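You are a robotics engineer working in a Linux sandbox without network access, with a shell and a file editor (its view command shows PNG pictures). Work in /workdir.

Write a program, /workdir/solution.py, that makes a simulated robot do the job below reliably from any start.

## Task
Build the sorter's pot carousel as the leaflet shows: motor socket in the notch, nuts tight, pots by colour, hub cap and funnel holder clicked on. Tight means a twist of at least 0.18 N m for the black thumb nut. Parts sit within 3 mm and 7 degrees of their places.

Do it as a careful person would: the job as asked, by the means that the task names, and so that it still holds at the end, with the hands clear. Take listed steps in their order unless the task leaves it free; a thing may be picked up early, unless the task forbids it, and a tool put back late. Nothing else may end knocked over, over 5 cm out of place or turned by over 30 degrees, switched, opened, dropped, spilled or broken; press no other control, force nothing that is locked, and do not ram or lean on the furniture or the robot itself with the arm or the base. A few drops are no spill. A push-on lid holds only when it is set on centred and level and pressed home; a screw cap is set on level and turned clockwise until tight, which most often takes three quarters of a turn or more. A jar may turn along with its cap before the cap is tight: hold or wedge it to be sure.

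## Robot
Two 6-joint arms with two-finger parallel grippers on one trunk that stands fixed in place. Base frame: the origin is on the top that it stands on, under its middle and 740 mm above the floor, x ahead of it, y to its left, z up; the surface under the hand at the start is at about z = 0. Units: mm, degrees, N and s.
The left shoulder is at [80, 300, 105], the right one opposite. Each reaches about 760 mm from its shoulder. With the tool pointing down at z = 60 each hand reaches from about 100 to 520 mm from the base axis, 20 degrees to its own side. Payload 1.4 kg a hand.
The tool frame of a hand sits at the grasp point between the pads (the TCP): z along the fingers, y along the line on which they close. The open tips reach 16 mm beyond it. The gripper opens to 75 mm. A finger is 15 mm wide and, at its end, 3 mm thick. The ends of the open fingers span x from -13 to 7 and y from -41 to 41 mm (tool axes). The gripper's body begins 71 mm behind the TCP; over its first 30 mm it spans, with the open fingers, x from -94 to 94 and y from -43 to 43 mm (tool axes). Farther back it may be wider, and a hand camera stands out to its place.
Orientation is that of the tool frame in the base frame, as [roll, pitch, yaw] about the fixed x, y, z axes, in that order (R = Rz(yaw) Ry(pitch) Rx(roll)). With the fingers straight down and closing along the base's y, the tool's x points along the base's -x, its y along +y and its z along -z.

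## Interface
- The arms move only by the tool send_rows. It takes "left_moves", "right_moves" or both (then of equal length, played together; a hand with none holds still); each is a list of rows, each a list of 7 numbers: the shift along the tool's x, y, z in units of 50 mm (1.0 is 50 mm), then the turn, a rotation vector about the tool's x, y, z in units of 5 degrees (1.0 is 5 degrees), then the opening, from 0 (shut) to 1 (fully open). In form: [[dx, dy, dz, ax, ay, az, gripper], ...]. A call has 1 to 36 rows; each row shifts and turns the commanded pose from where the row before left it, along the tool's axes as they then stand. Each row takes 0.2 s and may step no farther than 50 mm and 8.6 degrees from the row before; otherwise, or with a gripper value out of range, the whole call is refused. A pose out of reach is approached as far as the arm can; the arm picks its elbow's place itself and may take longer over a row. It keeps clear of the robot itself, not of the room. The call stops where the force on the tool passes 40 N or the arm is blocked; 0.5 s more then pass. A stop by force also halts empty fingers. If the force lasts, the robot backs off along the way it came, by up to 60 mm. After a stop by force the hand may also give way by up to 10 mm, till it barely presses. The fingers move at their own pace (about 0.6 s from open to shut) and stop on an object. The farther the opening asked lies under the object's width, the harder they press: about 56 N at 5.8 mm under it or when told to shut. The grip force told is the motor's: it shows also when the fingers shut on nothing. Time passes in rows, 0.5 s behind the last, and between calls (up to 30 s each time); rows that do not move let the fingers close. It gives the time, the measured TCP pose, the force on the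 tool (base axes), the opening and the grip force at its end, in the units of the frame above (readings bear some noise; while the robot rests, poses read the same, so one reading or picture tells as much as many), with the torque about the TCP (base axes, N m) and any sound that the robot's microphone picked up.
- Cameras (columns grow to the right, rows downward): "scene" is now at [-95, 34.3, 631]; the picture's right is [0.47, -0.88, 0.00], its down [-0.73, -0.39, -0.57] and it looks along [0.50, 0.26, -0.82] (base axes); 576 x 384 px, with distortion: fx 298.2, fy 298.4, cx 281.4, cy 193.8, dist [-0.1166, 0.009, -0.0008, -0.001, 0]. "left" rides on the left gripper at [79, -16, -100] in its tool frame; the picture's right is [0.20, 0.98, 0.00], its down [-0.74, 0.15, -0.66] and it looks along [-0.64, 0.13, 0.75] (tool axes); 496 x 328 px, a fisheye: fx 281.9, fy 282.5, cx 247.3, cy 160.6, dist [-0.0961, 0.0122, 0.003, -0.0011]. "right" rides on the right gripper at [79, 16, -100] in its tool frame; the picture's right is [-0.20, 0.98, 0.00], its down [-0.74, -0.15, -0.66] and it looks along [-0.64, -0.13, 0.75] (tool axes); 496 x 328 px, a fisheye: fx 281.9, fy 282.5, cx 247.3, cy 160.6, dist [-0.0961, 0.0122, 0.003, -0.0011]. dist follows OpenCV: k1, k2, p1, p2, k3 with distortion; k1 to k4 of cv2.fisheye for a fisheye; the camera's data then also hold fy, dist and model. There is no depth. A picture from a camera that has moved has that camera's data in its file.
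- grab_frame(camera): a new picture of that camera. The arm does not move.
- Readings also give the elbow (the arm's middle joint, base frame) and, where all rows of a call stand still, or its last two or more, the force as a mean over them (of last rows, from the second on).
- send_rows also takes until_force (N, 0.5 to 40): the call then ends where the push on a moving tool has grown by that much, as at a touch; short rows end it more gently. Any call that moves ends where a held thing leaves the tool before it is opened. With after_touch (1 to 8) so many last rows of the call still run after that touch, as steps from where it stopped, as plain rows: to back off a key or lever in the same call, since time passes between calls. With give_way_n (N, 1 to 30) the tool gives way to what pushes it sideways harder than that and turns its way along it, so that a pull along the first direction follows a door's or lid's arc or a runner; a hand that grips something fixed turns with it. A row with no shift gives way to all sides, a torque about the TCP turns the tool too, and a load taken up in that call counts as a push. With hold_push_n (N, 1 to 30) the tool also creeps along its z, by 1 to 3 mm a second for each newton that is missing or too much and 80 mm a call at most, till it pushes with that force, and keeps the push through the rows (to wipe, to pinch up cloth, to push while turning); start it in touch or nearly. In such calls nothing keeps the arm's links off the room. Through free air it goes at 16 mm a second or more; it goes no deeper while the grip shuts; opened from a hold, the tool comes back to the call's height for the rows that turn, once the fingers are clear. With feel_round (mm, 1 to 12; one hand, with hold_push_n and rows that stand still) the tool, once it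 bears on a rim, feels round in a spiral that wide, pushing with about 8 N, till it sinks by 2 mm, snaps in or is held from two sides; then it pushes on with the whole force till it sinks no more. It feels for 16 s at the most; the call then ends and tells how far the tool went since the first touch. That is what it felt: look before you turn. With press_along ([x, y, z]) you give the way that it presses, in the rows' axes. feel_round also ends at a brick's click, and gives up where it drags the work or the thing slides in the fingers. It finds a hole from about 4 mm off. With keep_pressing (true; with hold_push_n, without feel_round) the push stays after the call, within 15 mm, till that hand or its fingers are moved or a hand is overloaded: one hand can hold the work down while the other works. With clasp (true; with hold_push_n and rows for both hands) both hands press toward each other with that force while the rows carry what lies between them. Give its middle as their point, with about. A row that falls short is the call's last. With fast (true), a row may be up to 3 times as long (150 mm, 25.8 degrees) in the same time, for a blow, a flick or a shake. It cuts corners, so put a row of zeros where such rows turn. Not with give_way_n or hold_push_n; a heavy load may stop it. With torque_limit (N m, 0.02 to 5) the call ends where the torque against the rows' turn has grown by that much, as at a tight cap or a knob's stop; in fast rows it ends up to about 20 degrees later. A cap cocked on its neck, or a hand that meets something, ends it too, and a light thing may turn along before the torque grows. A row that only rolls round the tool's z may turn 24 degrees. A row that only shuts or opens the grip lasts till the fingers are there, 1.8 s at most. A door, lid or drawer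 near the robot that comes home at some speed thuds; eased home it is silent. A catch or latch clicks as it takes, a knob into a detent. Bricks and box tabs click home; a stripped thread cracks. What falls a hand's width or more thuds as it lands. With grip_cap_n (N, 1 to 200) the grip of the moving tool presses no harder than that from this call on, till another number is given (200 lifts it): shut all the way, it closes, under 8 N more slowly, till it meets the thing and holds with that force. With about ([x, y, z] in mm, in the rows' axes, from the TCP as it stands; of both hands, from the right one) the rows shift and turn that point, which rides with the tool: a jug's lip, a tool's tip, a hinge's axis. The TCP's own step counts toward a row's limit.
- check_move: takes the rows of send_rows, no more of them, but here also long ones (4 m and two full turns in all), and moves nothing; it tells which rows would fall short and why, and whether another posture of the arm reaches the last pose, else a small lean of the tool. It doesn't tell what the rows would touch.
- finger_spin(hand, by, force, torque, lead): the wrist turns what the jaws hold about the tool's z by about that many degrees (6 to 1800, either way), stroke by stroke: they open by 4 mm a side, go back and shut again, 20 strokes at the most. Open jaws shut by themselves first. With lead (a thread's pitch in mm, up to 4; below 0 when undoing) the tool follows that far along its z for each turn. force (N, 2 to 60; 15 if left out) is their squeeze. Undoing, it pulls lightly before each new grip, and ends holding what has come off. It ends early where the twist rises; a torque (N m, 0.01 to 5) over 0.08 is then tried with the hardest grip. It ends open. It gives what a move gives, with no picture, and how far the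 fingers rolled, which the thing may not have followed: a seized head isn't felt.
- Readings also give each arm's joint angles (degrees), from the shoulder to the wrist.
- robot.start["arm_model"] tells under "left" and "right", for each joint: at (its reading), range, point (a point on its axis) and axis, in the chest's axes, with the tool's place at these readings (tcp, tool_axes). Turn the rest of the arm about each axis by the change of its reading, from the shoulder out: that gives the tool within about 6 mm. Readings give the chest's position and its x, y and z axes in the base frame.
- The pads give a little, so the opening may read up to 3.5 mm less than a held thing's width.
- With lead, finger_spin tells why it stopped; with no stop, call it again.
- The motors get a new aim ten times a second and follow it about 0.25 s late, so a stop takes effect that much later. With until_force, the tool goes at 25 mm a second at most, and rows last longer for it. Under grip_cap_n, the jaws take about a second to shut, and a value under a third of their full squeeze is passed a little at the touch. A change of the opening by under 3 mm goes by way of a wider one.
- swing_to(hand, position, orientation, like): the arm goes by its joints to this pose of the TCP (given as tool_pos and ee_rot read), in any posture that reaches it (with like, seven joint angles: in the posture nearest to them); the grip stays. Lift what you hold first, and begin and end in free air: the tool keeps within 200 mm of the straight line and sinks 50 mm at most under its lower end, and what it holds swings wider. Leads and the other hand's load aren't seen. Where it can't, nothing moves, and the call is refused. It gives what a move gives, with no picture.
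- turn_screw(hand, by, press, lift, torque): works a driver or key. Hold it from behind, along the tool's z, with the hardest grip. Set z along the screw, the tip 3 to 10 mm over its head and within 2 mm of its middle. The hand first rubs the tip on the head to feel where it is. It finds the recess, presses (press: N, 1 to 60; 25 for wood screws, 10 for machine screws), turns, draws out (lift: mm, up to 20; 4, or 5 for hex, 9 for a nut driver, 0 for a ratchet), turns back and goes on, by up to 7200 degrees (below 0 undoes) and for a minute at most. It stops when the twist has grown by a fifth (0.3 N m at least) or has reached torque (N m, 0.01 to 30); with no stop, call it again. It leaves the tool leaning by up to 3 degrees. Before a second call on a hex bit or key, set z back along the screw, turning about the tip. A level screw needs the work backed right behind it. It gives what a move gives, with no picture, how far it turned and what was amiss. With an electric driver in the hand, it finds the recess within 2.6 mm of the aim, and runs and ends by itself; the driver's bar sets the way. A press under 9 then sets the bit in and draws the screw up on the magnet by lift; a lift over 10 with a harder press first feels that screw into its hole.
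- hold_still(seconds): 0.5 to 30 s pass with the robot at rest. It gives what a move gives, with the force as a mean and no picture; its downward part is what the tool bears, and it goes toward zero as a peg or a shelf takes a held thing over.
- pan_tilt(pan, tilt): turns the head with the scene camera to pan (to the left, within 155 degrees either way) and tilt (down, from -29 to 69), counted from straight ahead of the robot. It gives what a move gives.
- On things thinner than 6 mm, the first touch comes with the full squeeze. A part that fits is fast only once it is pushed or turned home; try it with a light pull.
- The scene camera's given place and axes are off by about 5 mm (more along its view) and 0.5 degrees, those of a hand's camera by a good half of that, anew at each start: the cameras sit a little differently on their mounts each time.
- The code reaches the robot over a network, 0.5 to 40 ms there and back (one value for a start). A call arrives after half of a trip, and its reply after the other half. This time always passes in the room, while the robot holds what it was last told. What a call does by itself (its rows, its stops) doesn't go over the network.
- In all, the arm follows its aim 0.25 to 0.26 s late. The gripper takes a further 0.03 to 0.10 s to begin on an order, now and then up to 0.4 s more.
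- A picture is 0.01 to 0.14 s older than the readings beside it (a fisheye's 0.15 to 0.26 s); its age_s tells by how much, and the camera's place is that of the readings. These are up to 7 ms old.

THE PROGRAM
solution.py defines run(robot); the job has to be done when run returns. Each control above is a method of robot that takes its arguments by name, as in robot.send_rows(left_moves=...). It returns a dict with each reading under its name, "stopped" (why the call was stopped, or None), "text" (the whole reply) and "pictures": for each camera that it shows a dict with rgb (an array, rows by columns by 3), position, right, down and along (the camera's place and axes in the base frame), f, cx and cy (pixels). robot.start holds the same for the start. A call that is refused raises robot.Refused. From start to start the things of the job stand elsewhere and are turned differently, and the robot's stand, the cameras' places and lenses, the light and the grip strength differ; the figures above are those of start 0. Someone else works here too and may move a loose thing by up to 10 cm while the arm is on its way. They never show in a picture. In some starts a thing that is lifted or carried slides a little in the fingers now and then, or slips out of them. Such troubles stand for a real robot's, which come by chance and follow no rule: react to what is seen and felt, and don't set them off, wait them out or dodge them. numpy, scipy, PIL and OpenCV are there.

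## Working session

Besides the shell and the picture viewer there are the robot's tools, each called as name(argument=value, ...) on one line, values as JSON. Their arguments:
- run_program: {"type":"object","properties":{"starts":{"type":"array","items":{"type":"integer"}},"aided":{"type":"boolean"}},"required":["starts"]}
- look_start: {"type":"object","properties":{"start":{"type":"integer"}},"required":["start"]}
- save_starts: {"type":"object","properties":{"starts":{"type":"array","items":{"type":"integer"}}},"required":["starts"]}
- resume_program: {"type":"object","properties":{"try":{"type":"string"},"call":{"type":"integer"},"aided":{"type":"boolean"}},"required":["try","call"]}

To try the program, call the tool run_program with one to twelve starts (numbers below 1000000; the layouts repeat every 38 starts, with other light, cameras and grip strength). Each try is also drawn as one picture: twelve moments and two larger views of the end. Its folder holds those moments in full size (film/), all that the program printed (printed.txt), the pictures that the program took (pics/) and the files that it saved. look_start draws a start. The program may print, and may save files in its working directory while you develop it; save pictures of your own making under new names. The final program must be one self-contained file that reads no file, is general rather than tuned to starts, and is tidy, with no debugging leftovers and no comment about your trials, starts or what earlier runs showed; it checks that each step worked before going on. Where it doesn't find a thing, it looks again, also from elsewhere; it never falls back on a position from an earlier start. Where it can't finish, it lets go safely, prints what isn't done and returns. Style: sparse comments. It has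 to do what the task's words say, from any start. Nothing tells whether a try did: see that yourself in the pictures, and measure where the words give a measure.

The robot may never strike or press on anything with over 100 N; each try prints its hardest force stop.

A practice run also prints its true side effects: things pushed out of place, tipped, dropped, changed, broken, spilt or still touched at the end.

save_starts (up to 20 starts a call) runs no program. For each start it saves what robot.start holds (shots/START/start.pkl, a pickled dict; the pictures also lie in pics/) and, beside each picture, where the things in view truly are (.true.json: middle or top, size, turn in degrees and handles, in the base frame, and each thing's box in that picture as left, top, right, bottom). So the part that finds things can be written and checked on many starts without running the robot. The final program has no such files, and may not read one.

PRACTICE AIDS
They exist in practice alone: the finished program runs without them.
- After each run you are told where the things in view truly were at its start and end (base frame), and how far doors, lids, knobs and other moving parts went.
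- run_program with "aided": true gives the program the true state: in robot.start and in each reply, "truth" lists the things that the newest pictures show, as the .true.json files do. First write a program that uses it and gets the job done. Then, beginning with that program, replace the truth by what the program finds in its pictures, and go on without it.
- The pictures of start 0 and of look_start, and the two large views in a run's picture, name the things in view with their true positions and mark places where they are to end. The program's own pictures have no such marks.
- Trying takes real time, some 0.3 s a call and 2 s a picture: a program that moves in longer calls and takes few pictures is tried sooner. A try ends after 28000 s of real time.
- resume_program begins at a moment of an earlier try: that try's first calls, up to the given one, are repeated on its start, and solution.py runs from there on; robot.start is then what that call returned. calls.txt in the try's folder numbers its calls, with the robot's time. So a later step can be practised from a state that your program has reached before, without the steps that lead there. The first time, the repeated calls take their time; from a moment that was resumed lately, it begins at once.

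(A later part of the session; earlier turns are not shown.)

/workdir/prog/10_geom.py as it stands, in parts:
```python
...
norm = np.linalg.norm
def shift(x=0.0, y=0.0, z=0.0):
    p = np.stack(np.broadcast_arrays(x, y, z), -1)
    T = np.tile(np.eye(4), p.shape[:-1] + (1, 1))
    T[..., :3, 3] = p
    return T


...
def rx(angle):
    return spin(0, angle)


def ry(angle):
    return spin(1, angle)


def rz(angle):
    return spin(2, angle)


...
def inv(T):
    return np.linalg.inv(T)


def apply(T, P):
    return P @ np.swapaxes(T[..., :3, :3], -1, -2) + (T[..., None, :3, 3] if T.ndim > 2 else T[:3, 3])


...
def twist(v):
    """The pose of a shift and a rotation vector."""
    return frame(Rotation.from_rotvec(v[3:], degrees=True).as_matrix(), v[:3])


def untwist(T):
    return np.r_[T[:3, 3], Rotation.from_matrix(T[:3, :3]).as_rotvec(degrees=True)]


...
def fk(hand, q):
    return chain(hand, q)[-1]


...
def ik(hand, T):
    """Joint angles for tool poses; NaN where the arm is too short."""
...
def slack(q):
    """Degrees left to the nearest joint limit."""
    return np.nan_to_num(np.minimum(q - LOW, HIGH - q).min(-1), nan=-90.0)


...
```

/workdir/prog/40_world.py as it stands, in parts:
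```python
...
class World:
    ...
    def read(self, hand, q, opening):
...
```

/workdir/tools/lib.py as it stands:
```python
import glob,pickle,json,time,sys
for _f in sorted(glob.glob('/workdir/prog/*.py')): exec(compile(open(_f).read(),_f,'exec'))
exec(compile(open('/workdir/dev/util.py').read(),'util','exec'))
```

View /workdir/view/a.png

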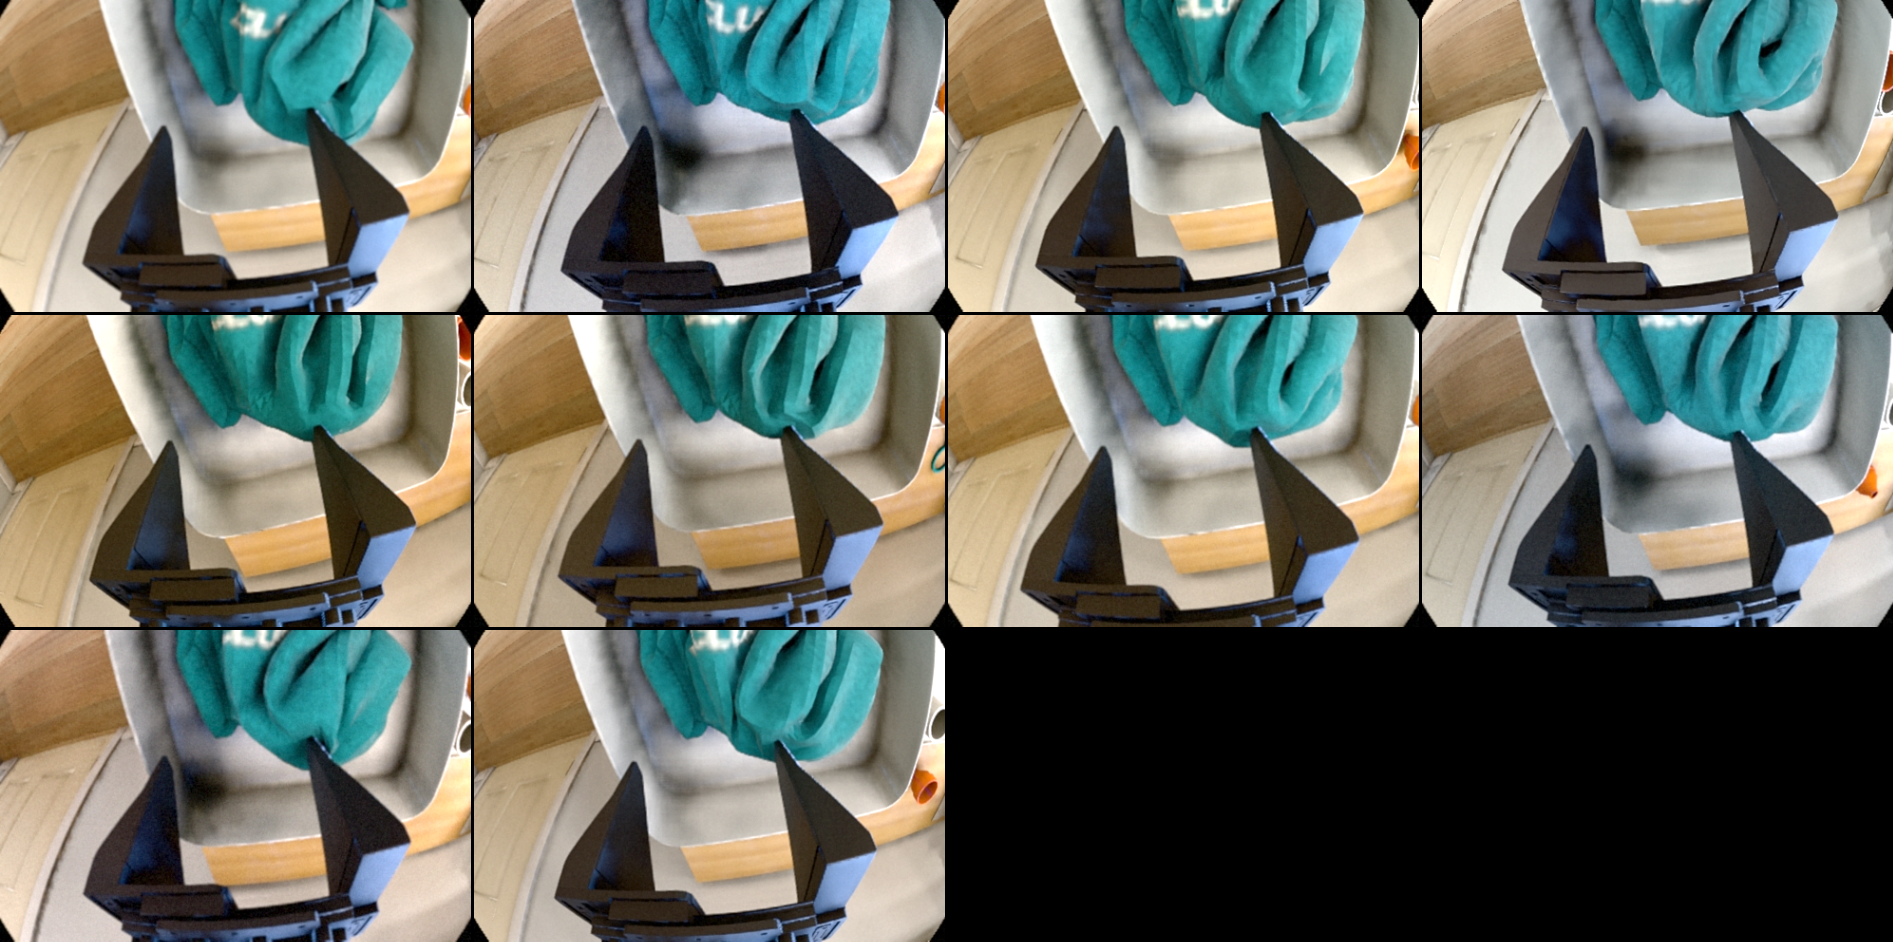

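```bash
cd /workdir && cat > dev/s3.py <<'E'
def run(robot):
    R = robot; bx = int([t for t in robot.start['truth'] if t['name'] == 'carousel base'][0]['centre'][0])
    st = dict(T=fk('right', np.delete(robot.start['right_joint angles'], 2)), g=1.0); t0 = time.time()
    def pose(x, y, z, lean=0, roll=0, yaw=0):
        return shift(x, y, z) @ rx(roll) @ ry(180 - lean) @ rz(yaw) @ shift(0, -37.5, -16)
    def go(poses, g=1.0, fast=False, hold=1):
        rows = []
        for T in poses:
            assert slack(ik('right', T)) > 1, (T[:3, 3], ik('right', T))
            d = untwist(inv(st['T']) @ T); n = 1 + int(max(norm(d[:3]) / (140 if fast else 25), norm(d[3:]) / (24 if fast else 8)))
            P = [st['T'] @ twist(d * k / n) for k in range(n + 1)]
            rows += [[*(untwist(inv(A) @ B) / (50, 50, 50, 5, 5, 5)).tolist(), g] for A, B in zip(P, P[1:])]; st['T'] = T
        rows += [[0] * 6 + [g]] * hold
        for k in range(0, len(rows), 36):
            r = R.send_rows(right_moves=rows[k:k + 36], **({'fast': True} if fast else {}))
            if r['stopped'] or 'short' in r['text']: print('STOP', r['stopped'], r['text'][-150:]); st['T'] = fk('right', np.delete(r['right_joint angles'], 2)); break
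        st['r'] = r
    def snap(): go([], 0, hold=1); go([], 1, hold=1)
    def chk(tag):
        r = R.grab_frame(camera='right'); s = [t for t in r['truth'] if 'shirt' in t['name'] and 'top_z' in t]
        top = s[0]['top_z'] if s else None; tip = apply(fk('right', np.delete(st['r']['right_joint angles'], 2)), np.array([0, 37.5, 16.]))
        print(tag, 'top', top, 'tip', tip.round(), s[0]['centre'] if s else None, 't', st['r']['time'], int(time.time() - t0)); return top is not None and top > tip[2] - 8
    home = pose(405, -258, 160, 18)
    def shake():
        for d in ((0, 0, -60), (0, -50, 0), (-50, 0, 0)):
            A = shift(*d) @ home; go([A, home] * 3, fast=True)
            if not chk(f'shake{d}'): return True
    def sides():
        for x, y in ((405, -305), (405, -200), (350, -258), (440, -258)):
            go([pose(x, y, 155, 18)]); snap()
            if not chk(f'side{x},{y}'): return True
        go([home])
    def tilts():
        for lean, roll in ((18, 45), (18, -45), (60, 0)):
            go([pose(405, -258, 160, lean, roll)])
            if not chk(f'tilt{lean},{roll}'): return True
            snap()
            if not chk('  snap'): return True
        go([home])
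    def press():
        for z in (45, 8):
            go([pose(375, -258, z, 6)]); snap(); go([home])
            if not chk(f'press{z}'): return True
    order = {245: [shake, sides, tilts, press], 345: [sides, tilts, press, shake], 342: [tilts, press, shake, sides], 284: [press, shake, sides, tilts]}[bx]
    go([home])
    if not chk('lift'): return
    for f in order:
        if f(): break
E
./mk s3; python3 - <<'E'
exec(open('/workdir/tools/lib.py').read())
def pose(x, y, z, lean=0, roll=0, yaw=0): return shift(x, y, z) @ rx(roll) @ ry(180 - lean) @ rz(yaw) @ shift(0, -37.5, -16)
for a in [(405,-258,160,18),(405,-258,100,18),(355,-258,160,18),(405,-305,155,18),(405,-200,155,18),(350,-258,155,18),(440,-258,155,18),(405,-258,160,18,45),(405,-258,160,18,-45),(405,-258,160,60),(375,-258,8,6)]: print(a,ik('right',pose(*a)))
E
```

```text
1586 solution.py
(405, -258, 160, 18) [ 0.78  8.87 83.1  70.02 90.24  0.74]
(405, -258, 100, 18) [ 0.78  7.74 98.12 56.14 90.24  0.74]
(355, -258, 160, 18) [ 0.92 -2.14 94.81 69.33 90.28  0.87]
(405, -305, 155, 18) [-7.33  9.3  83.75 69.09 87.74 -6.97]
(405, -200, 155, 18) [10.71 10.06 82.84 69.39 93.29 10.2 ]
(350, -258, 155, 18) [ 0.94 -3.42 97.18 68.25 90.29  0.89]
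(440, -258, 155, 18) [ 0.71 16.82 74.43 70.75 90.22  0.67]
(405, -258, 160, 18, 45) [-19.45  15.75  92.5   66.02  42.52  -9.42]
(405, -258, 160, 18, -45) [ 24.08  20.43  74.13  84.78 137.74  16.28]
(405, -258, 160, 60) [  1.23 -28.76 134.84  13.92  91.07   0.62]
(375, -258, 8, 6) [  0.76  16.83 107.89  49.29  90.08   0.75]
```

run_program(starts=[38,39,40,43], aided=true)

```text
start 38: the program ran to its end; ended at 53 s after 51 calls; force stops 3, the hardest at 40 N; side effects: club tee is still touched; picture: runs/019_start38/film.png
truly, at the start (base frame, mm): carousel base middle [245.0, 356.0, 94.0], turned 94.0 degrees; stepper motor middle [241.0, 148.0, 53.0], turned -57.0 degrees; motor plate middle [342.0, 102.0, 15.0], turned -90.0 degrees; turntable middle [388.0, 675.0, 15.0], turned -90.0 degrees; red sorting pot middle [251.0, 582.0, 22.0], turned -65.0 degrees; yellow sorting pot middle [402.0, 547.0, 22.0], turned 9.0 degrees; green sorting pot middle [248.0, 731.0, 22.0], turned -90.0 degrees; blue sorting pot middle [121.0, 500.0, 18.0], turned -23.0 degrees; feed funnel middle [438.0, -21.0, 31.0], turned -90.0 degrees; black thumb nut middle [100.0, 163.0, 7.0], turned 168.0 degrees; black thumb nut middle [258.0, -47.0, 11.0], turned 119.0 degrees; hub cap middle [468.0, 442.0, 8.0], turned 155.0 degrees; funnel holder middle [435.0, 97.0, 14.0], turned -90.0 degrees; teal club t-shirt middle [345.0, -241.0, 37.0], its own corners (two of the hem, then the upper outer ends) [[412.0, -248.0, 6.0], [336.0, -265.0, 6.0], [315.0, -144.0, 5.0], [392.0, -316.0, 7.0]], the middle of its top edge [238.0, -192.0, 6.0], 18% lying open; shirt basket middle [340.0, -232.0, 40.0], turned 180.0 degrees; carousel leaflet middle [612.0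, 340.0, 133.0], turned -88.0 degrees
truly, at the end (base frame, mm): carousel base middle [245.0, 356.0, 94.0], turned 94.0 degrees; stepper motor middle [241.0, 148.0, 53.0], turned -57.0 degrees; motor plate middle [342.0, 102.0, 15.0], turned -90.0 degrees; turntable middle [388.0, 675.0, 15.0], turned -90.0 degrees; red sorting pot middle [251.0, 582.0, 22.0], turned -65.0 degrees; yellow sorting pot middle [402.0, 547.0, 22.0], turned 9.0 degrees; green sorting pot middle [248.0, 731.0, 22.0], turned -90.0 degrees; blue sorting pot middle [121.0, 500.0, 18.0], turned -23.0 degrees; feed funnel middle [438.0, -21.0, 31.0], turned -90.0 degrees; black thumb nut middle [100.0, 163.0, 7.0], turned 168.0 degrees; black thumb nut middle [258.0, -47.0, 11.0], turned 119.0 degrees; hub cap middle [468.0, 442.0, 8.0], turned 155.0 degrees; funnel holder middle [435.0, 97.0, 14.0], turned -90.0 degrees; teal club t-shirt middle [367.0, -245.0, 37.0], its own corners (two of the hem, then the upper outer ends) [[428.0, -246.0, 6.0], [358.0, -229.0, 5.0], [313.0, -143.0, 5.0], [398.0, -337.0, 9.0]], the middle of its top edge [231.0, -217.0, 6.0], 22% lying open; shirt basket middle [340.0, -232.0, 40.0], turned 180.0 degrees; carousel leaflet middle [612.0, 340.0, 133.0], turned -88.0 degrees
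lift top 167.0 tip [ 405. -258.  159.] [353.0, -245.0, 48.0] t 1.3 12
shake(0, 0, -60) top 170.0 tip [ 402. -258.  161.] [354.0, -245.0, 49.0] t 3.2 29
shake(0, -50, 0) top 169.0 tip [ 404. -258.  160.] [356.0, -247.0, 47.0] t 5.2 45
shake(-50, 0, 0) top 167.0 tip [ 400. -257.  158.] [355.0, -248.0, 46.0] t 7.1 61
side405,-305 top 166.0 tip [ 401. -299.  156.] [366.0, -273.0, 47.0] t 10.4 125
side405,-200 top 165.0 tip [ 406. -201.  154.] [368.0, -241.0, 45.0] t 14.3 204
side350,-258 top 164.0 tip [ 351. -257.  154.] [356.0, -254.0, 44.0] t 18.1 255
STOP stopped in row 1 (right hand): the force on the tool passed its limit at 40 N (the readings are from after the stop); the commanded pose is now the measured one  row 1 (right hand): the force on the tool passed its limit at 40 N (the readings are from after the stop); the commanded pose is now the measured one
STOP stopped in row 1 (right hand): the force on the tool passed its limit at 40 N (the readings are from after the stop); the commanded pose is now the measured one  row 1 (right hand): the force on the tool passed its limit at 40 N (the readings are from after the stop); the commanded pose is now the measured one
side440,-258 top 167.0 tip [ 438. -252.  158.] [378.0, -252.0, 47.0] t 20.9 335
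STOP stopped in row 3 (right hand): the force on the tool passed its limit at 40 N (the readings are from after the stop); the commanded pose is now the measured one  row 3 (right hand): the force on the tool passed its limit at 40 N (the readings are from after the stop); the commanded pose is now the measured one
tilt18,45 top 175.0 tip [ 406. -260.  162.] [372.0, -256.0, 46.0] t 24.2 426
  snap top 172.0 tip [ 405. -260.  161.] [371.0, -255.0, 46.0] t 26.5 474
tilt18,-45 top 164.0 tip [ 404. -260.  159.] [371.0, -253.0, 43.0] t 29.6 512
  snap top 162.0 tip [ 405. -260.  159.] [373.0, -255.0, 42.0] t 31.8 542
tilt60,0 top 168.0 tip [ 406. -260.  160.] [372.0, -254.0, 43.0] t 34.1 570
  snap top 168.0 tip [ 405. -260.  158.] [372.0, -255.0, 42.0] t 36.3 602
press45 top 157.0 tip [ 405. -260.  153.] [370.0, -253.0, 38.0] t 44.5 704
press8 top 157.0 tip [ 405. -260.  153.] [367.0, -245.0, 37.0] t 52.6 824

start 39: the program ran to its end; ended at 56 s after 51 calls; force stops 1, the hardest at 40 N; side effects: club tee is still touched; picture: runs/019_start39/film.png
truly, at the start (base frame, mm): carousel base middle [345.0, 348.0, 94.0], turned 79.0 degrees; stepper motor middle [160.0, 125.0, 49.0], turned 114.0 degrees; motor plate middle [342.0, 102.0, 15.0], turned -90.0 degrees; turntable middle [388.0, 675.0, 15.0], turned -90.0 degrees; red sorting pot middle [98.0, 489.0, 18.0], turned -164.0 degrees; yellow sorting pot middle [358.0, 533.0, 22.0], turned -90.0 degrees; green sorting pot middle [122.0, 650.0, 18.0], turned -41.0 degrees; blue sorting pot middle [280.0, 529.0, 22.0], turned -32.0 degrees; feed funnel middle [438.0, -21.0, 31.0], turned -90.0 degrees; black thumb nut middle [187.0, 19.0, 7.0], turned -146.0 degrees; black thumb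 nut middle [311.0, -43.0, 11.0], turned 42.0 degrees; hub cap middle [475.0, 450.0, 8.0], turned -128.0 degrees; funnel holder middle [435.0, 96.0, 14.0], turned -90.0 degrees; teal club t-shirt middle [345.0, -242.0, 37.0], its own corners (two of the hem, then the upper outer ends) [[412.0, -249.0, 6.0], [336.0, -265.0, 6.0], [315.0, -144.0, 5.0], [392.0, -316.0, 7.0]], the middle of its top edge [238.0, -192.0, 6.0], 18% lying open; shirt basket middle [340.0, -232.0, 40.0], turned 180.0 degrees; carousel leaflet middle [606.0, 318.0, 133.0], turned -90.0 degrees
truly, at the end (base frame, mm): carousel base middle [345.0, 348.0, 94.0], turned 79.0 degrees; stepper motor middle [160.0, 125.0, 49.0], turned 114.0 degrees; motor plate middle [342.0, 102.0, 15.0], turned -90.0 degrees; turntable middle [388.0, 675.0, 15.0], turned -90.0 degrees; red sorting pot middle [98.0, 489.0, 18.0], turned -164.0 degrees; yellow sorting pot middle [358.0, 533.0, 22.0], turned -90.0 degrees; green sorting pot middle [122.0, 650.0, 18.0], turned -41.0 degrees; blue sorting pot middle [280.0, 529.0, 22.0], turned -32.0 degrees; feed funnel middle [438.0, -21.0, 31.0], turned -90.0 degrees; black thumb nut middle [187.0, 19.0, 7.0], turned -146.0 degrees; black thumb nut middle [311.0, -43.0, 11.0], turned 42.0 degrees; hub cap middle [475.0, 450.0, 8.0], turned -128.0 degrees; funnel holder middle [435.0, 96.0, 14.0], turned -90.0 degrees; teal club t-shirt middle [365.0, -251.0, 46.0], its own corners (two of the hem, then the upper outer ends) [[429.0, -249.0, 6.0], [344.0, -252.0, 9.0], [308.0, -146.0, 5.0], [401.0, -331.0, 7.0]], the middle of its top edge [235.0, -218.0, 6.0], 20% lying open; shirt basket middle [340.0, -232.0, 40.0], turned -180.0 degrees; carousel leaflet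 middle [606.0, 318.0, 133.0], turned -90.0 degrees
lift top 172.0 tip [ 404. -258.  157.] [351.0, -245.0, 48.0] t 1.4 17
side405,-305 top 168.0 tip [ 403. -305.  153.] [359.0, -266.0, 46.0] t 5.0 58
side405,-200 top 169.0 tip [ 405. -202.  154.] [359.0, -241.0, 46.0] t 9.1 100
side350,-258 top 169.0 tip [ 350. -258.  155.] [349.0, -254.0, 43.0] t 13.0 144
side440,-258 top 169.0 tip [ 440. -258.  154.] [372.0, -253.0, 45.0] t 16.8 184
tilt18,45 top 174.0 tip [ 404. -259.  159.] [365.0, -255.0, 46.0] t 20.0 219
  snap top 174.0 tip [ 404. -260.  159.] [365.0, -255.0, 46.0] t 22.7 243
tilt18,-45 top 164.0 tip [ 404. -258.  158.] [366.0, -253.0, 43.0] t 25.9 269
  snap top 165.0 tip [ 403. -257.  159.] [365.0, -255.0, 43.0] t 28.2 291
tilt60,0 top 169.0 tip [ 405. -259.  158.] [365.0, -255.0, 44.0] t 30.6 312
  snap top 170.0 tip [ 404. -258.  157.] [365.0, -255.0, 44.0] t 32.9 338
STOP stopped in row 6 (right hand): the force on the tool passed its limit at 40 N (the readings are from after the stop); the commanded pose is now the measured one  row 6 (right hand): the force on the tool passed its limit at 40 N (the readings are from after the stop); the commanded pose is now the measured one
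press45 top 167.0 tip [ 403. -256.  156.] [366.0, -254.0, 46.0] t 41.2 447
press8 top 168.0 tip [ 406. -255.  157.] [365.0, -248.0, 47.0] t 49.6 613
shake(0, 0, -60) top 172.0 tip [ 402. -256.  161.] [364.0, -248.0, 47.0] t 51.6 636
shake(0, -50, 0) top 174.0 tip [ 405. -255.  163.] [366.0, -252.0, 47.0] t 53.6 653
shake(-50, 0, 0) top 171.0 tip [ 402. -255.  160.] [365.0, -251.0, 46.0] t 55.5 673

start 40: the program ran to its end; ended at 9 s after 9 calls; force stops 0; side effects: none; picture: runs/019_start40/film.png
truly, at the start (base frame, mm): carousel base middle [342.0, 385.0, 94.0], turned 178.0 degrees; stepper motor middle [134.0, 111.0, 49.0], turned -132.0 degrees; motor plate middle [342.0, 102.0, 15.0], turned -90.0 degrees; turntable middle [388.0, 675.0, 15.0], turned -90.0 degrees; red sorting pot middle [234.0, 621.0, 22.0], turned 69.0 degrees; yellow sorting pot middle [385.0, 519.0, 22.0], turned -49.0 degrees; green sorting pot middle [58.0, 570.0, 18.0], turned -149.0 degrees; blue sorting pot middle [134.0, 489.0, 18.0], turned -68.0 degrees; feed funnel middle [545.0, 10.0, 23.0], turned -118.0 degrees; black thumb nut middle [266.0, 88.0, 11.0], turned 23.0 degrees; black thumb nut middle [236.0, -48.0, 11.0], turned -80.0 degrees; hub cap middle [471.0, 504.0, 12.0], turned 0.0 degrees; funnel holder middle [435.0, 59.0, 14.0], turned 82.0 degrees; teal club t-shirt middle [345.0, -241.0, 37.0], its own corners (two of the hem, then the upper outer ends) [[412.0, -249.0, 6.0], [336.0, -265.0, 6.0], [315.0, -144.0, 5.0], [392.0, -316.0, 7.0]], the middle of its top edge [238.0, -192.0, 6.0], 18% lying open; shirt basket middle [340.0, -232.0, 40.0], turned 180.0 degrees; grey pot tray middle [350.0, 633.0, 5.0], turned -90.0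 degrees
truly, at the end (base frame, mm): carousel base middle [342.0, 385.0, 94.0], turned 178.0 degrees; stepper motor middle [134.0, 111.0, 49.0], turned -132.0 degrees; motor plate middle [342.0, 102.0, 15.0], turned -90.0 degrees; turntable middle [388.0, 675.0, 15.0], turned -90.0 degrees; red sorting pot middle [234.0, 621.0, 22.0], turned 69.0 degrees; yellow sorting pot middle [385.0, 519.0, 22.0], turned -49.0 degrees; green sorting pot middle [58.0, 570.0, 18.0], turned -149.0 degrees; blue sorting pot middle [134.0, 489.0, 18.0], turned -68.0 degrees; feed funnel middle [545.0, 10.0, 23.0], turned -118.0 degrees; black thumb nut middle [266.0, 88.0, 11.0], turned 23.0 degrees; black thumb nut middle [236.0, -48.0, 11.0], turned -80.0 degrees; hub cap middle [471.0, 504.0, 12.0], turned 0.0 degrees; funnel holder middle [435.0, 59.0, 14.0], turned 82.0 degrees; teal club t-shirt middle [350.0, -242.0, 37.0], its own corners (two of the hem, then the upper outer ends) [[415.0, -253.0, 6.0], [336.0, -264.0, 6.0], [315.0, -144.0, 5.0], [392.0, -316.0, 7.0]], the middle of its top edge [238.0, -193.0, 6.0], 18% lying open; shirt basket middle [340.0, -232.0, 40.0], turned 180.0 degrees; grey pot tray middle [350.0, 633.0, 5.0], turned -90.0 degrees
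lift top 166.0 tip [ 404. -260.  157.] [352.0, -245.0, 46.0] t 1.4 22
tilt18,45 top 169.0 tip [ 405. -258.  164.] [352.0, -245.0, 47.0] t 3.3 62
  snap top 165.0 tip [ 405. -258.  162.] [350.0, -245.0, 44.0] t 5.7 89
tilt18,-45 top 130.0 tip [ 404. -258.  161.] [350.0, -242.0, 37.0] t 8.8 112

start 43: the program ran to its end; ended at 54 s after 51 calls; force stops 0; side effects: club tee is still touched; picture: runs/019_start43/film.png
truly, at the start (base frame, mm): carousel base middle [284.0, 332.0, 94.0], turned -160.0 degrees; stepper motor middle [149.0, 124.0, 49.0], turned -7.0 degrees; motor plate middle [342.0, 102.0, 15.0], turned -90.0 degrees; turntable middle [388.0, 675.0, 15.0], turned -90.0 degrees; red sorting pot middle [186.0, 662.0, 18.0], turned -18.0 degrees; yellow sorting pot middle [380.0, 546.0, 22.0], turned -81.0 degrees; green sorting pot middle [76.0, 706.0, 18.0], turned 144.0 degrees; blue sorting pot middle [103.0, 467.0, 18.0], turned 36.0 degrees; feed funnel middle [398.0, -56.0, 27.0], turned -79.0 degrees; black thumb nut middle [226.0, 43.0, 11.0], turned -151.0 degrees; black thumb nut middle [325.0, -26.0, 11.0], turned -48.0 degrees; hub cap middle [467.0, 445.0, 8.0], turned 126.0 degrees; funnel holder middle [433.0, 39.0, 14.0], turned 149.0 degrees; teal club t-shirt middle [343.0, -243.0, 37.0], its own corners (two of the hem, then the upper outer ends) [[412.0, -247.0, 6.0], [336.0, -265.0, 5.0], [315.0, -144.0, 5.0], [392.0, -315.0, 7.0]], the middle of its top edge [238.0, -191.0, 6.0], 18% lying open; shirt basket middle [340.0, -232.0, 40.0], turned 180.0 degrees; carousel leaflet middle [615.0, 301.0, 133.0], turned -89.0 degrees
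truly, at the end (base frame, mm): carousel base middle [284.0, 332.0, 94.0], turned -160.0 degrees; stepper motor middle [149.0, 124.0, 49.0], turned -7.0 degrees; motor plate middle [342.0, 102.0, 15.0], turned -90.0 degrees; turntable middle [388.0, 675.0, 15.0], turned -90.0 degrees; red sorting pot middle [186.0, 662.0, 18.0], turned -18.0 degrees; yellow sorting pot middle [380.0, 546.0, 22.0], turned -81.0 degrees; green sorting pot middle [76.0, 706.0, 18.0], turned 144.0 degrees; blue sorting pot middle [103.0, 467.0, 18.0], turned 36.0 degrees; feed funnel middle [398.0, -56.0, 27.0], turned -79.0 degrees; black thumb nut middle [226.0, 43.0, 11.0], turned -151.0 degrees; black thumb nut middle [325.0, -26.0, 11.0], turned -48.0 degrees; hub cap middle [467.0, 445.0, 8.0], turned 126.0 degrees; funnel holder middle [433.0, 39.0, 14.0], turned 149.0 degrees; teal club t-shirt middle [364.0, -262.0, 38.0], its own corners (two of the hem, then the upper outer ends) [[430.0, -269.0, 6.0], [346.0, -258.0, 5.0], [316.0, -142.0, 12.0], [394.0, -342.0, 7.0]], the middle of its top edge [234.0, -218.0, 6.0], 21% lying open; shirt basket middle [340.0, -232.0, 40.0], turned -180.0 degrees; carousel leaflet middle [615.0, 301.0, 133.0], turned -89.0 degrees
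lift top 166.0 tip [ 404. -257.  159.] [348.0, -245.0, 46.0] t 1.3 17
press45 top 164.0 tip [ 404. -257.  155.] [348.0, -243.0, 44.0] t 7.4 90
press8 top 163.0 tip [ 405. -258.  154.] [348.0, -238.0, 41.0] t 15.2 186
shake(0, 0, -60) top 169.0 tip [ 399. -258.  159.] [348.0, -239.0, 42.0] t 17.1 206
shake(0, -50, 0) top 170.0 tip [ 404. -258.  161.] [354.0, -245.0, 42.0] t 19.0 222
shake(-50, 0, 0) top 167.0 tip [ 400. -259.  158.] [353.0, -245.0, 40.0] t 20.9 238
side405,-305 top 164.0 tip [ 403. -307.  154.] [362.0, -272.0, 40.0] t 24.3 266
side405,-200 top 163.0 tip [ 404. -204.  153.] [363.0, -252.0, 40.0] t 28.2 304
side350,-258 top 162.0 tip [ 351. -257.  151.] [354.0, -262.0, 38.0] t 32.1 338
side440,-258 top 164.0 tip [ 438. -257.  154.] [369.0, -260.0, 39.0] t 35.9 375
tilt18,45 top 167.0 tip [ 405. -258.  163.] [363.0, -261.0, 39.0] t 38.9 407
  snap top 165.0 tip [ 405. -258.  162.] [363.0, -261.0, 38.0] t 41.4 433
tilt18,-45 top 166.0 tip [ 403. -257.  159.] [363.0, -260.0, 39.0] t 44.5 465
  snap top 167.0 tip [ 403. -257.  159.] [364.0, -261.0, 38.0] t 46.7 493
tilt60,0 top 169.0 tip [ 405. -257.  159.] [364.0, -261.0, 38.0] t 49.0 530
  snap top 167.0 tip [ 404. -256.  158.] [364.0, -262.0, 38.0] t 51.6 570
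```

```bash
cd /workdir && python3 - <<'E'
s=open('dev/s3.py').read()
i=s.index('    order = ')
s=s[:i]+'''    def spread(roll, push):
        top = shift(385, -250, 75) @ rx(roll) @ ry(174) @ shift(0, 0, -16)
        go([top], 0, hold=2)
        d = top[:3, :3].T @ (0, 0, -30)
        r = R.send_rows(right_moves=[[*(d / 50), 0, 0, 0, 0]] * 3, until_force=push)
        print('down', r['right_tool_pos'], r['right_wrist_force'], r['right_opening'], r['stopped'] and r['stopped'][:90])
        r = R.send_rows(right_moves=[[0, 0, 0.1, 0, 0, 0, 0]] + [[0, 5.5 / 50, 0, 0, 0, 0, k / 6] for k in range(1, 7)] + [[0] * 6 + [1]])
        print('open', r['right_tool_pos'], r['right_wrist_force'], r['right_opening'], r['stopped'] and r['stopped'][:90])
        R.grab_frame(camera='right')
        st['T'] = fk('right', np.delete(r['right_joint angles'], 2))
        go([shift(0, 0, 60) @ st['T'], home])
        return not chk(f'spread{roll},{push}')
    for k in range(3):
        if spread(22, 10): break
'''
open('dev/s4.py','w').write(s)
E
./mk s4
```

```text
1595 solution.py
```

run_program(starts=[38,39,44,43], aided=true)

```text
start 38: the program ran to its end; ended at 30 s after 18 calls; force stops 0; side effects: club tee is still touched; picture: runs/020_start38/film.png
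truly, at the start (base frame, mm): carousel base middle [245.0, 356.0, 94.0], turned 94.0 degrees; stepper motor middle [241.0, 148.0, 53.0], turned -57.0 degrees; motor plate middle [342.0, 102.0, 15.0], turned -90.0 degrees; turntable middle [388.0, 675.0, 15.0], turned -90.0 degrees; red sorting pot middle [251.0, 582.0, 22.0], turned -65.0 degrees; yellow sorting pot middle [402.0, 547.0, 22.0], turned 9.0 degrees; green sorting pot middle [248.0, 731.0, 22.0], turned -90.0 degrees; blue sorting pot middle [121.0, 500.0, 18.0], turned -23.0 degrees; feed funnel middle [438.0, -21.0, 31.0], turned -90.0 degrees; black thumb nut middle [100.0, 163.0, 7.0], turned 168.0 degrees; black thumb nut middle [258.0, -47.0, 11.0], turned 119.0 degrees; hub cap middle [468.0, 442.0, 8.0], turned 155.0 degrees; funnel holder middle [435.0, 97.0, 14.0], turned -90.0 degrees; teal club t-shirt middle [345.0, -241.0, 37.0], its own corners (two of the hem, then the upper outer ends) [[412.0, -248.0, 6.0], [336.0, -265.0, 6.0], [315.0, -144.0, 5.0], [392.0, -316.0, 7.0]], the middle of its top edge [238.0, -192.0, 6.0], 18% lying open; shirt basket middle [340.0, -232.0, 40.0], turned 180.0 degrees; carousel leaflet middle [612.0, 340.0, 133.0], turned -88.0 degrees
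truly, at the end (base frame, mm): carousel base middle [245.0, 356.0, 94.0], turned 94.0 degrees; stepper motor middle [241.0, 148.0, 53.0], turned -57.0 degrees; motor plate middle [342.0, 102.0, 15.0], turned -90.0 degrees; turntable middle [388.0, 675.0, 15.0], turned -90.0 degrees; red sorting pot middle [251.0, 582.0, 22.0], turned -65.0 degrees; yellow sorting pot middle [402.0, 547.0, 22.0], turned 9.0 degrees; green sorting pot middle [248.0, 731.0, 22.0], turned -90.0 degrees; blue sorting pot middle [121.0, 500.0, 18.0], turned -23.0 degrees; feed funnel middle [438.0, -21.0, 31.0], turned -90.0 degrees; black thumb nut middle [100.0, 163.0, 7.0], turned 168.0 degrees; black thumb nut middle [258.0, -47.0, 11.0], turned 119.0 degrees; hub cap middle [468.0, 442.0, 8.0], turned 155.0 degrees; funnel holder middle [435.0, 97.0, 14.0], turned -90.0 degrees; teal club t-shirt middle [363.0, -214.0, 42.0], its own corners (two of the hem, then the upper outer ends) [[421.0, -184.0, 5.0], [336.0, -179.0, 6.0], [272.0, -115.0, 5.0], [417.0, -257.0, 7.0]], the middle of its top edge [219.0, -219.0, 6.0], 20% lying open; shirt basket middle [340.0, -232.0, 40.0], turned -180.0 degrees; carousel leaflet middle [612.0, 340.0, 133.0], turned -88.0 degrees
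down [389.4, -253.2, 43.2] [0.5, -0.9, 1.9] 2.3 stopped in row 3 (right hand): the force on the tool changed by as much as was asked; the 
open [388.1, -224.2, 43.1] [2.1, -0.4, -0.5] 75.1 None
spread22,10 top 164.0 tip [ 405. -254.  157.] [356.0, -237.0, 47.0] t 9.7 144
down [388.3, -250.9, 36.6] [1.8, -0.1, 1.9] 2.0 stopped in row 3 (right hand): the force on the tool changed by as much as was asked; the 
open [387.9, -221.3, 40.3] [-0.6, -0.5, 0.1] 74.8 None
spread22,10 top 161.0 tip [ 404. -254.  153.] [358.0, -223.0, 47.0] t 19.8 298
down [387.2, -253.5, 31.4] [0.1, 0.5, 2.7] 2.0 stopped in row 3 (right hand): the force on the tool changed by as much as was asked; the 
open [390.0, -225.9, 42.6] [-0.7, -1.7, 4.6] 73.7 None
spread22,10 top 156.0 tip [ 404. -251.  146.] [363.0, -214.0, 42.0] t 30.0 458

start 39: the program ran to its end; ended at 31 s after 18 calls; force stops 0; side effects: club tee is still touched; picture: runs/020_start39/film.png
truly, at the start (base frame, mm): carousel base middle [345.0, 348.0, 94.0], turned 79.0 degrees; stepper motor middle [160.0, 125.0, 49.0], turned 114.0 degrees; motor plate middle [342.0, 102.0, 15.0], turned -90.0 degrees; turntable middle [388.0, 675.0, 15.0], turned -90.0 degrees; red sorting pot middle [98.0, 489.0, 18.0], turned -164.0 degrees; yellow sorting pot middle [358.0, 533.0, 22.0], turned -90.0 degrees; green sorting pot middle [122.0, 650.0, 18.0], turned -41.0 degrees; blue sorting pot middle [280.0, 529.0, 22.0], turned -32.0 degrees; feed funnel middle [438.0, -21.0, 31.0], turned -90.0 degrees; black thumb nut middle [187.0, 19.0, 7.0], turned -146.0 degrees; black thumb nut middle [311.0, -43.0, 11.0], turned 42.0 degrees; hub cap middle [475.0, 450.0, 8.0], turned -128.0 degrees; funnel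 holder middle [435.0, 96.0, 14.0], turned -90.0 degrees; teal club t-shirt middle [345.0, -242.0, 37.0], its own corners (two of the hem, then the upper outer ends) [[412.0, -249.0, 6.0], [336.0, -265.0, 6.0], [315.0, -144.0, 5.0], [392.0, -316.0, 7.0]], the middle of its top edge [238.0, -192.0, 6.0], 18% lying open; shirt basket middle [340.0, -232.0, 40.0], turned 180.0 degrees; carousel leaflet middle [606.0, 318.0, 133.0], turned -90.0 degrees
truly, at the end (base frame, mm): carousel base middle [345.0, 348.0, 94.0], turned 79.0 degrees; stepper motor middle [160.0, 125.0, 49.0], turned 114.0 degrees; motor plate middle [342.0, 102.0, 15.0], turned -90.0 degrees; turntable middle [388.0, 675.0, 15.0], turned -90.0 degrees; red sorting pot middle [98.0, 489.0, 18.0], turned -164.0 degrees; yellow sorting pot middle [358.0, 533.0, 22.0], turned -90.0 degrees; green sorting pot middle [122.0, 650.0, 18.0], turned -41.0 degrees; blue sorting pot middle [280.0, 529.0, 22.0], turned -32.0 degrees; feed funnel middle [438.0, -21.0, 31.0], turned -90.0 degrees; black thumb nut middle [187.0, 19.0, 7.0], turned -146.0 degrees; black thumb nut middle [311.0, -43.0, 11.0], turned 42.0 degrees; hub cap middle [475.0, 450.0, 8.0], turned -128.0 degrees; funnel holder middle [435.0, 96.0, 14.0], turned -90.0 degrees; teal club t-shirt middle [354.0, -214.0, 43.0], its own corners (two of the hem, then the upper outer ends) [[412.0, -168.0, 6.0], [335.0, -211.0, 6.0], [262.0, -126.0, 5.0], [418.0, -248.0, 7.0]], the middle of its top edge [219.0, -234.0, 6.0], 20% lying open; shirt basket middle [340.0, -232.0, 40.0], turned -180.0 degrees; carousel leaflet middle [606.0, 318.0, 133.0], turned -90.0 degrees
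down [389.0, -255.8, 38.7] [-0.7, -0.5, 2.4] 2.0 stopped in row 3 (right hand): the force on the tool changed by as much as was asked; the 
open [386.8, -226.6, 39.7] [1.8, -1.5, 0.6] 74.6 None
spread22,10 top 170.0 tip [ 405. -253.  155.] [350.0, -232.0, 47.0] t 9.9 169
down [392.7, -250.4, 35.8] [-0.9, -0.5, 2.4] 2.0 stopped in row 3 (right hand): the force on the tool changed by as much as was asked; the 
open [392.0, -220.8, 38.3] [0.8, -1.7, 0.6] 74.9 None
spread22,10 top 168.0 tip [ 404. -252.  154.] [350.0, -221.0, 47.0] t 20.4 303
down [387.8, -252.4, 32.8] [0.5, -0.9, 1.0] 2.0 stopped in row 3 (right hand): the force on the tool changed by as much as was asked; the 
open [390.5, -225.3, 41.4] [0.4, -1.4, 3.0] 73.6 None
spread22,10 top 159.0 tip [ 403. -252.  146.] [354.0, -214.0, 43.0] t 30.8 470

start 44: the program ran to its end; ended at 31 s after 18 calls; force stops 0; side effects: club tee is still touched; picture: runs/020_start44/film.png
truly, at the start (base frame, mm): carousel base middle [233.0, 354.0, 94.0], turned 90.0 degrees; stepper motor middle [119.0, 165.0, 49.0], turned -115.0 degrees; motor plate middle [342.0, 102.0, 15.0], turned -90.0 degrees; turntable middle [388.0, 675.0, 15.0], turned -90.0 degrees; red sorting pot middle [49.0, 552.0, 18.0], turned 62.0 degrees; yellow sorting pot middle [357.0, 513.0, 22.0], turned -179.0 degrees; green sorting pot middle [184.0, 724.0, 18.0], turned 99.0 degrees; blue sorting pot middle [159.0, 562.0, 18.0], turned 178.0 degrees; feed funnel middle [373.0, -51.0, 27.0], turned -167.0 degrees; black thumb nut middle [249.0, 43.0, 11.0], turned -57.0 degrees; black thumb nut middle [188.0, 22.0, 7.0], turned -65.0 degrees; hub cap middle [476.0, 451.0, 8.0], turned 69.0 degrees; funnel holder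 middle [443.0, 58.0, 14.0], turned -162.0 degrees; teal club t-shirt middle [345.0, -241.0, 38.0], its own corners (two of the hem, then the upper outer ends) [[412.0, -248.0, 6.0], [336.0, -265.0, 6.0], [315.0, -144.0, 5.0], [392.0, -316.0, 7.0]], the middle of its top edge [237.0, -192.0, 6.0], 18% lying open; shirt basket middle [340.0, -232.0, 40.0], turned 180.0 degrees; carousel leaflet middle [610.0, 352.0, 133.0], turned -91.0 degrees
truly, at the end (base frame, mm): carousel base middle [233.0, 354.0, 94.0], turned 90.0 degrees; stepper motor middle [119.0, 165.0, 49.0], turned -115.0 degrees; motor plate middle [342.0, 102.0, 15.0], turned -90.0 degrees; turntable middle [388.0, 675.0, 15.0], turned -90.0 degrees; red sorting pot middle [49.0, 552.0, 18.0], turned 62.0 degrees; yellow sorting pot middle [357.0, 513.0, 22.0], turned -179.0 degrees; green sorting pot middle [184.0, 724.0, 18.0], turned 99.0 degrees; blue sorting pot middle [159.0, 562.0, 18.0], turned 178.0 degrees; feed funnel middle [373.0, -51.0, 27.0], turned -167.0 degrees; black thumb nut middle [249.0, 43.0, 11.0], turned -57.0 degrees; black thumb nut middle [188.0, 22.0, 7.0], turned -65.0 degrees; hub cap middle [476.0, 451.0, 8.0], turned 69.0 degrees; funnel holder middle [443.0, 58.0, 14.0], turned -162.0 degrees; teal club t-shirt middle [365.0, -206.0, 43.0], its own corners (two of the hem, then the upper outer ends) [[422.0, -178.0, 5.0], [344.0, -163.0, 9.0], [292.0, -116.0, 5.0], [408.0, -247.0, 6.0]], the middle of its top edge [217.0, -206.0, 6.0], 19% lying open; shirt basket middle [340.0, -232.0, 40.0], turned -180.0 degrees; carousel leaflet middle [610.0, 352.0, 133.0], turned -91.0 degrees
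down [388.6, -255.3, 38.0] [-0.7, -0.6, 1.8] 1.7 stopped in row 3 (right hand): the force on the tool changed by as much as was asked; the 
open [387.2, -224.2, 39.9] [0.6, -1.7, -0.1] 75.0 None
spread22,10 top 163.0 tip [ 406. -255.  154.] [358.0, -230.0, 47.0] t 9.8 169
down [385.3, -250.8, 32.1] [-0.4, -0.4, 1.7] 1.7 stopped in row 3 (right hand): the force on the tool changed by as much as was asked; the 
open [386.8, -225.7, 38.1] [0.1, -1.5, 3.4] 73.5 None
spread22,10 top 159.0 tip [ 405. -251.  151.] [362.0, -214.0, 44.0] t 20.2 312
down [383.2, -249.7, 30.8] [-0.4, -0.2, 1.1] 1.7 stopped in row 3 (right hand): the force on the tool changed by as much as was asked; the 
open [383.3, -220.8, 35.2] [0.1, -1.2, 0.5] 75.0 None
spread22,10 top 158.0 tip [ 405. -253.  151.] [365.0, -206.0, 43.0] t 30.5 467

start 43: the program ran to its end; ended at 30 s after 18 calls; force stops 0; side effects: club tee is still touched; picture: runs/020_start43/film.png
truly, at the start (base frame, mm): carousel base middle [284.0, 332.0, 94.0], turned -160.0 degrees; stepper motor middle [149.0, 124.0, 49.0], turned -7.0 degrees; motor plate middle [342.0, 102.0, 15.0], turned -90.0 degrees; turntable middle [388.0, 675.0, 15.0], turned -90.0 degrees; red sorting pot middle [186.0, 662.0, 18.0], turned -18.0 degrees; yellow sorting pot middle [380.0, 546.0, 22.0], turned -81.0 degrees; green sorting pot middle [76.0, 706.0, 18.0], turned 144.0 degrees; blue sorting pot middle [103.0, 467.0, 18.0], turned 36.0 degrees; feed funnel middle [398.0, -56.0, 27.0], turned -79.0 degrees; black thumb nut middle [226.0, 43.0, 11.0], turned -151.0 degrees; black thumb nut middle [325.0, -26.0, 11.0], turned -48.0 degrees; hub cap middle [467.0, 445.0, 8.0], turned 126.0 degrees; funnel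 holder middle [433.0, 39.0, 14.0], turned 149.0 degrees; teal club t-shirt middle [343.0, -243.0, 37.0], its own corners (two of the hem, then the upper outer ends) [[412.0, -247.0, 6.0], [336.0, -265.0, 5.0], [315.0, -144.0, 5.0], [392.0, -315.0, 7.0]], the middle of its top edge [238.0, -191.0, 6.0], 18% lying open; shirt basket middle [340.0, -232.0, 40.0], turned 180.0 degrees; carousel leaflet middle [615.0, 301.0, 133.0], turned -89.0 degrees
truly, at the end (base frame, mm): carousel base middle [284.0, 332.0, 94.0], turned -160.0 degrees; stepper motor middle [149.0, 124.0, 49.0], turned -7.0 degrees; motor plate middle [342.0, 102.0, 15.0], turned -90.0 degrees; turntable middle [388.0, 675.0, 15.0], turned -90.0 degrees; red sorting pot middle [186.0, 662.0, 18.0], turned -18.0 degrees; yellow sorting pot middle [380.0, 546.0, 22.0], turned -81.0 degrees; green sorting pot middle [76.0, 706.0, 18.0], turned 144.0 degrees; blue sorting pot middle [103.0, 467.0, 18.0], turned 36.0 degrees; feed funnel middle [398.0, -56.0, 27.0], turned -79.0 degrees; black thumb nut middle [226.0, 43.0, 11.0], turned -151.0 degrees; black thumb nut middle [325.0, -26.0, 11.0], turned -48.0 degrees; hub cap middle [467.0, 445.0, 8.0], turned 126.0 degrees; funnel holder middle [433.0, 39.0, 14.0], turned 149.0 degrees; teal club t-shirt middle [355.0, -214.0, 38.0], its own corners (two of the hem, then the upper outer ends) [[411.0, -188.0, 6.0], [333.0, -195.0, 6.0], [283.0, -120.0, 5.0], [406.0, -253.0, 5.0]], the middle of its top edge [214.0, -215.0, 6.0], 19% lying open; shirt basket middle [340.0, -232.0, 40.0], turned -180.0 degrees; carousel leaflet middle [615.0, 301.0, 133.0], turned -89.0 degrees
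down [389.9, -252.2, 40.6] [-0.3, 0.5, 2.1] 1.9 stopped in row 3 (right hand): the force on the tool changed by as much as was asked; the 
open [389.3, -223.9, 41.4] [1.0, -0.9, -0.1] 75.0 None
spread22,10 top 162.0 tip [ 404. -252.  157.] [349.0, -233.0, 43.0] t 9.7 132
down [387.0, -250.5, 35.4] [-1.3, -0.1, 2.0] 0.5 stopped in row 3 (right hand): the force on the tool changed by as much as was asked; the 
open [387.8, -220.7, 40.0] [1.3, 0.0, 0.4] 74.7 None
spread22,10 top 156.0 tip [ 404. -253.  152.] [351.0, -221.0, 41.0] t 19.9 267
down [383.6, -250.6, 33.2] [-0.1, -0.7, 1.9] 0.3 stopped in row 3 (right hand): the force on the tool changed by as much as was asked; the 
open [386.9, -220.5, 41.4] [-1.1, -1.6, 1.5] 75.0 None
spread22,10 top 152.0 tip [ 408. -255.  147.] [355.0, -214.0, 38.0] t 30.1 418
```

```bash
cd /workdir && python3 - <<'E'
s=open('dev/s3.py').read()
i=s.index('    order = ')
s=s[:i]+'''    def spread(roll, z):
        def at(z, half=0): return shift(385, -272, z) @ rx(roll) @ ry(177) @ shift(0, half, -16)
        go([at(90)], 0, hold=1); go([at(z)], 0, hold=2); r = st['r']
        print('down', r['right_tool_pos'], r['right_wrist_force'], r['right_opening'], r['stopped'] and r['stopped'][:90])
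        r = R.send_rows(right_moves=[[0, 7.5 / 50, 0, 0, 0, 0, k / 5] for k in range(1, 6)] + [[0] * 6 + [1]])
        print('open', r['right_tool_pos'], r['right_wrist_force'], r['right_opening'], r['stopped'] and r['stopped'][:90])
        R.grab_frame(camera='right')
        st['T'] = fk('right', np.delete(r['right_joint angles'], 2))
        go([shift(0, -20, 80) @ st['T'], home])
        return not chk(f'spread{roll},{z}')
    for k in range(2):
        if spread(14, -25 - 15 * k): break
'''
open('dev/s4.py','w').write(s)
E
./mk s4
```

```text
1593 solution.py
```

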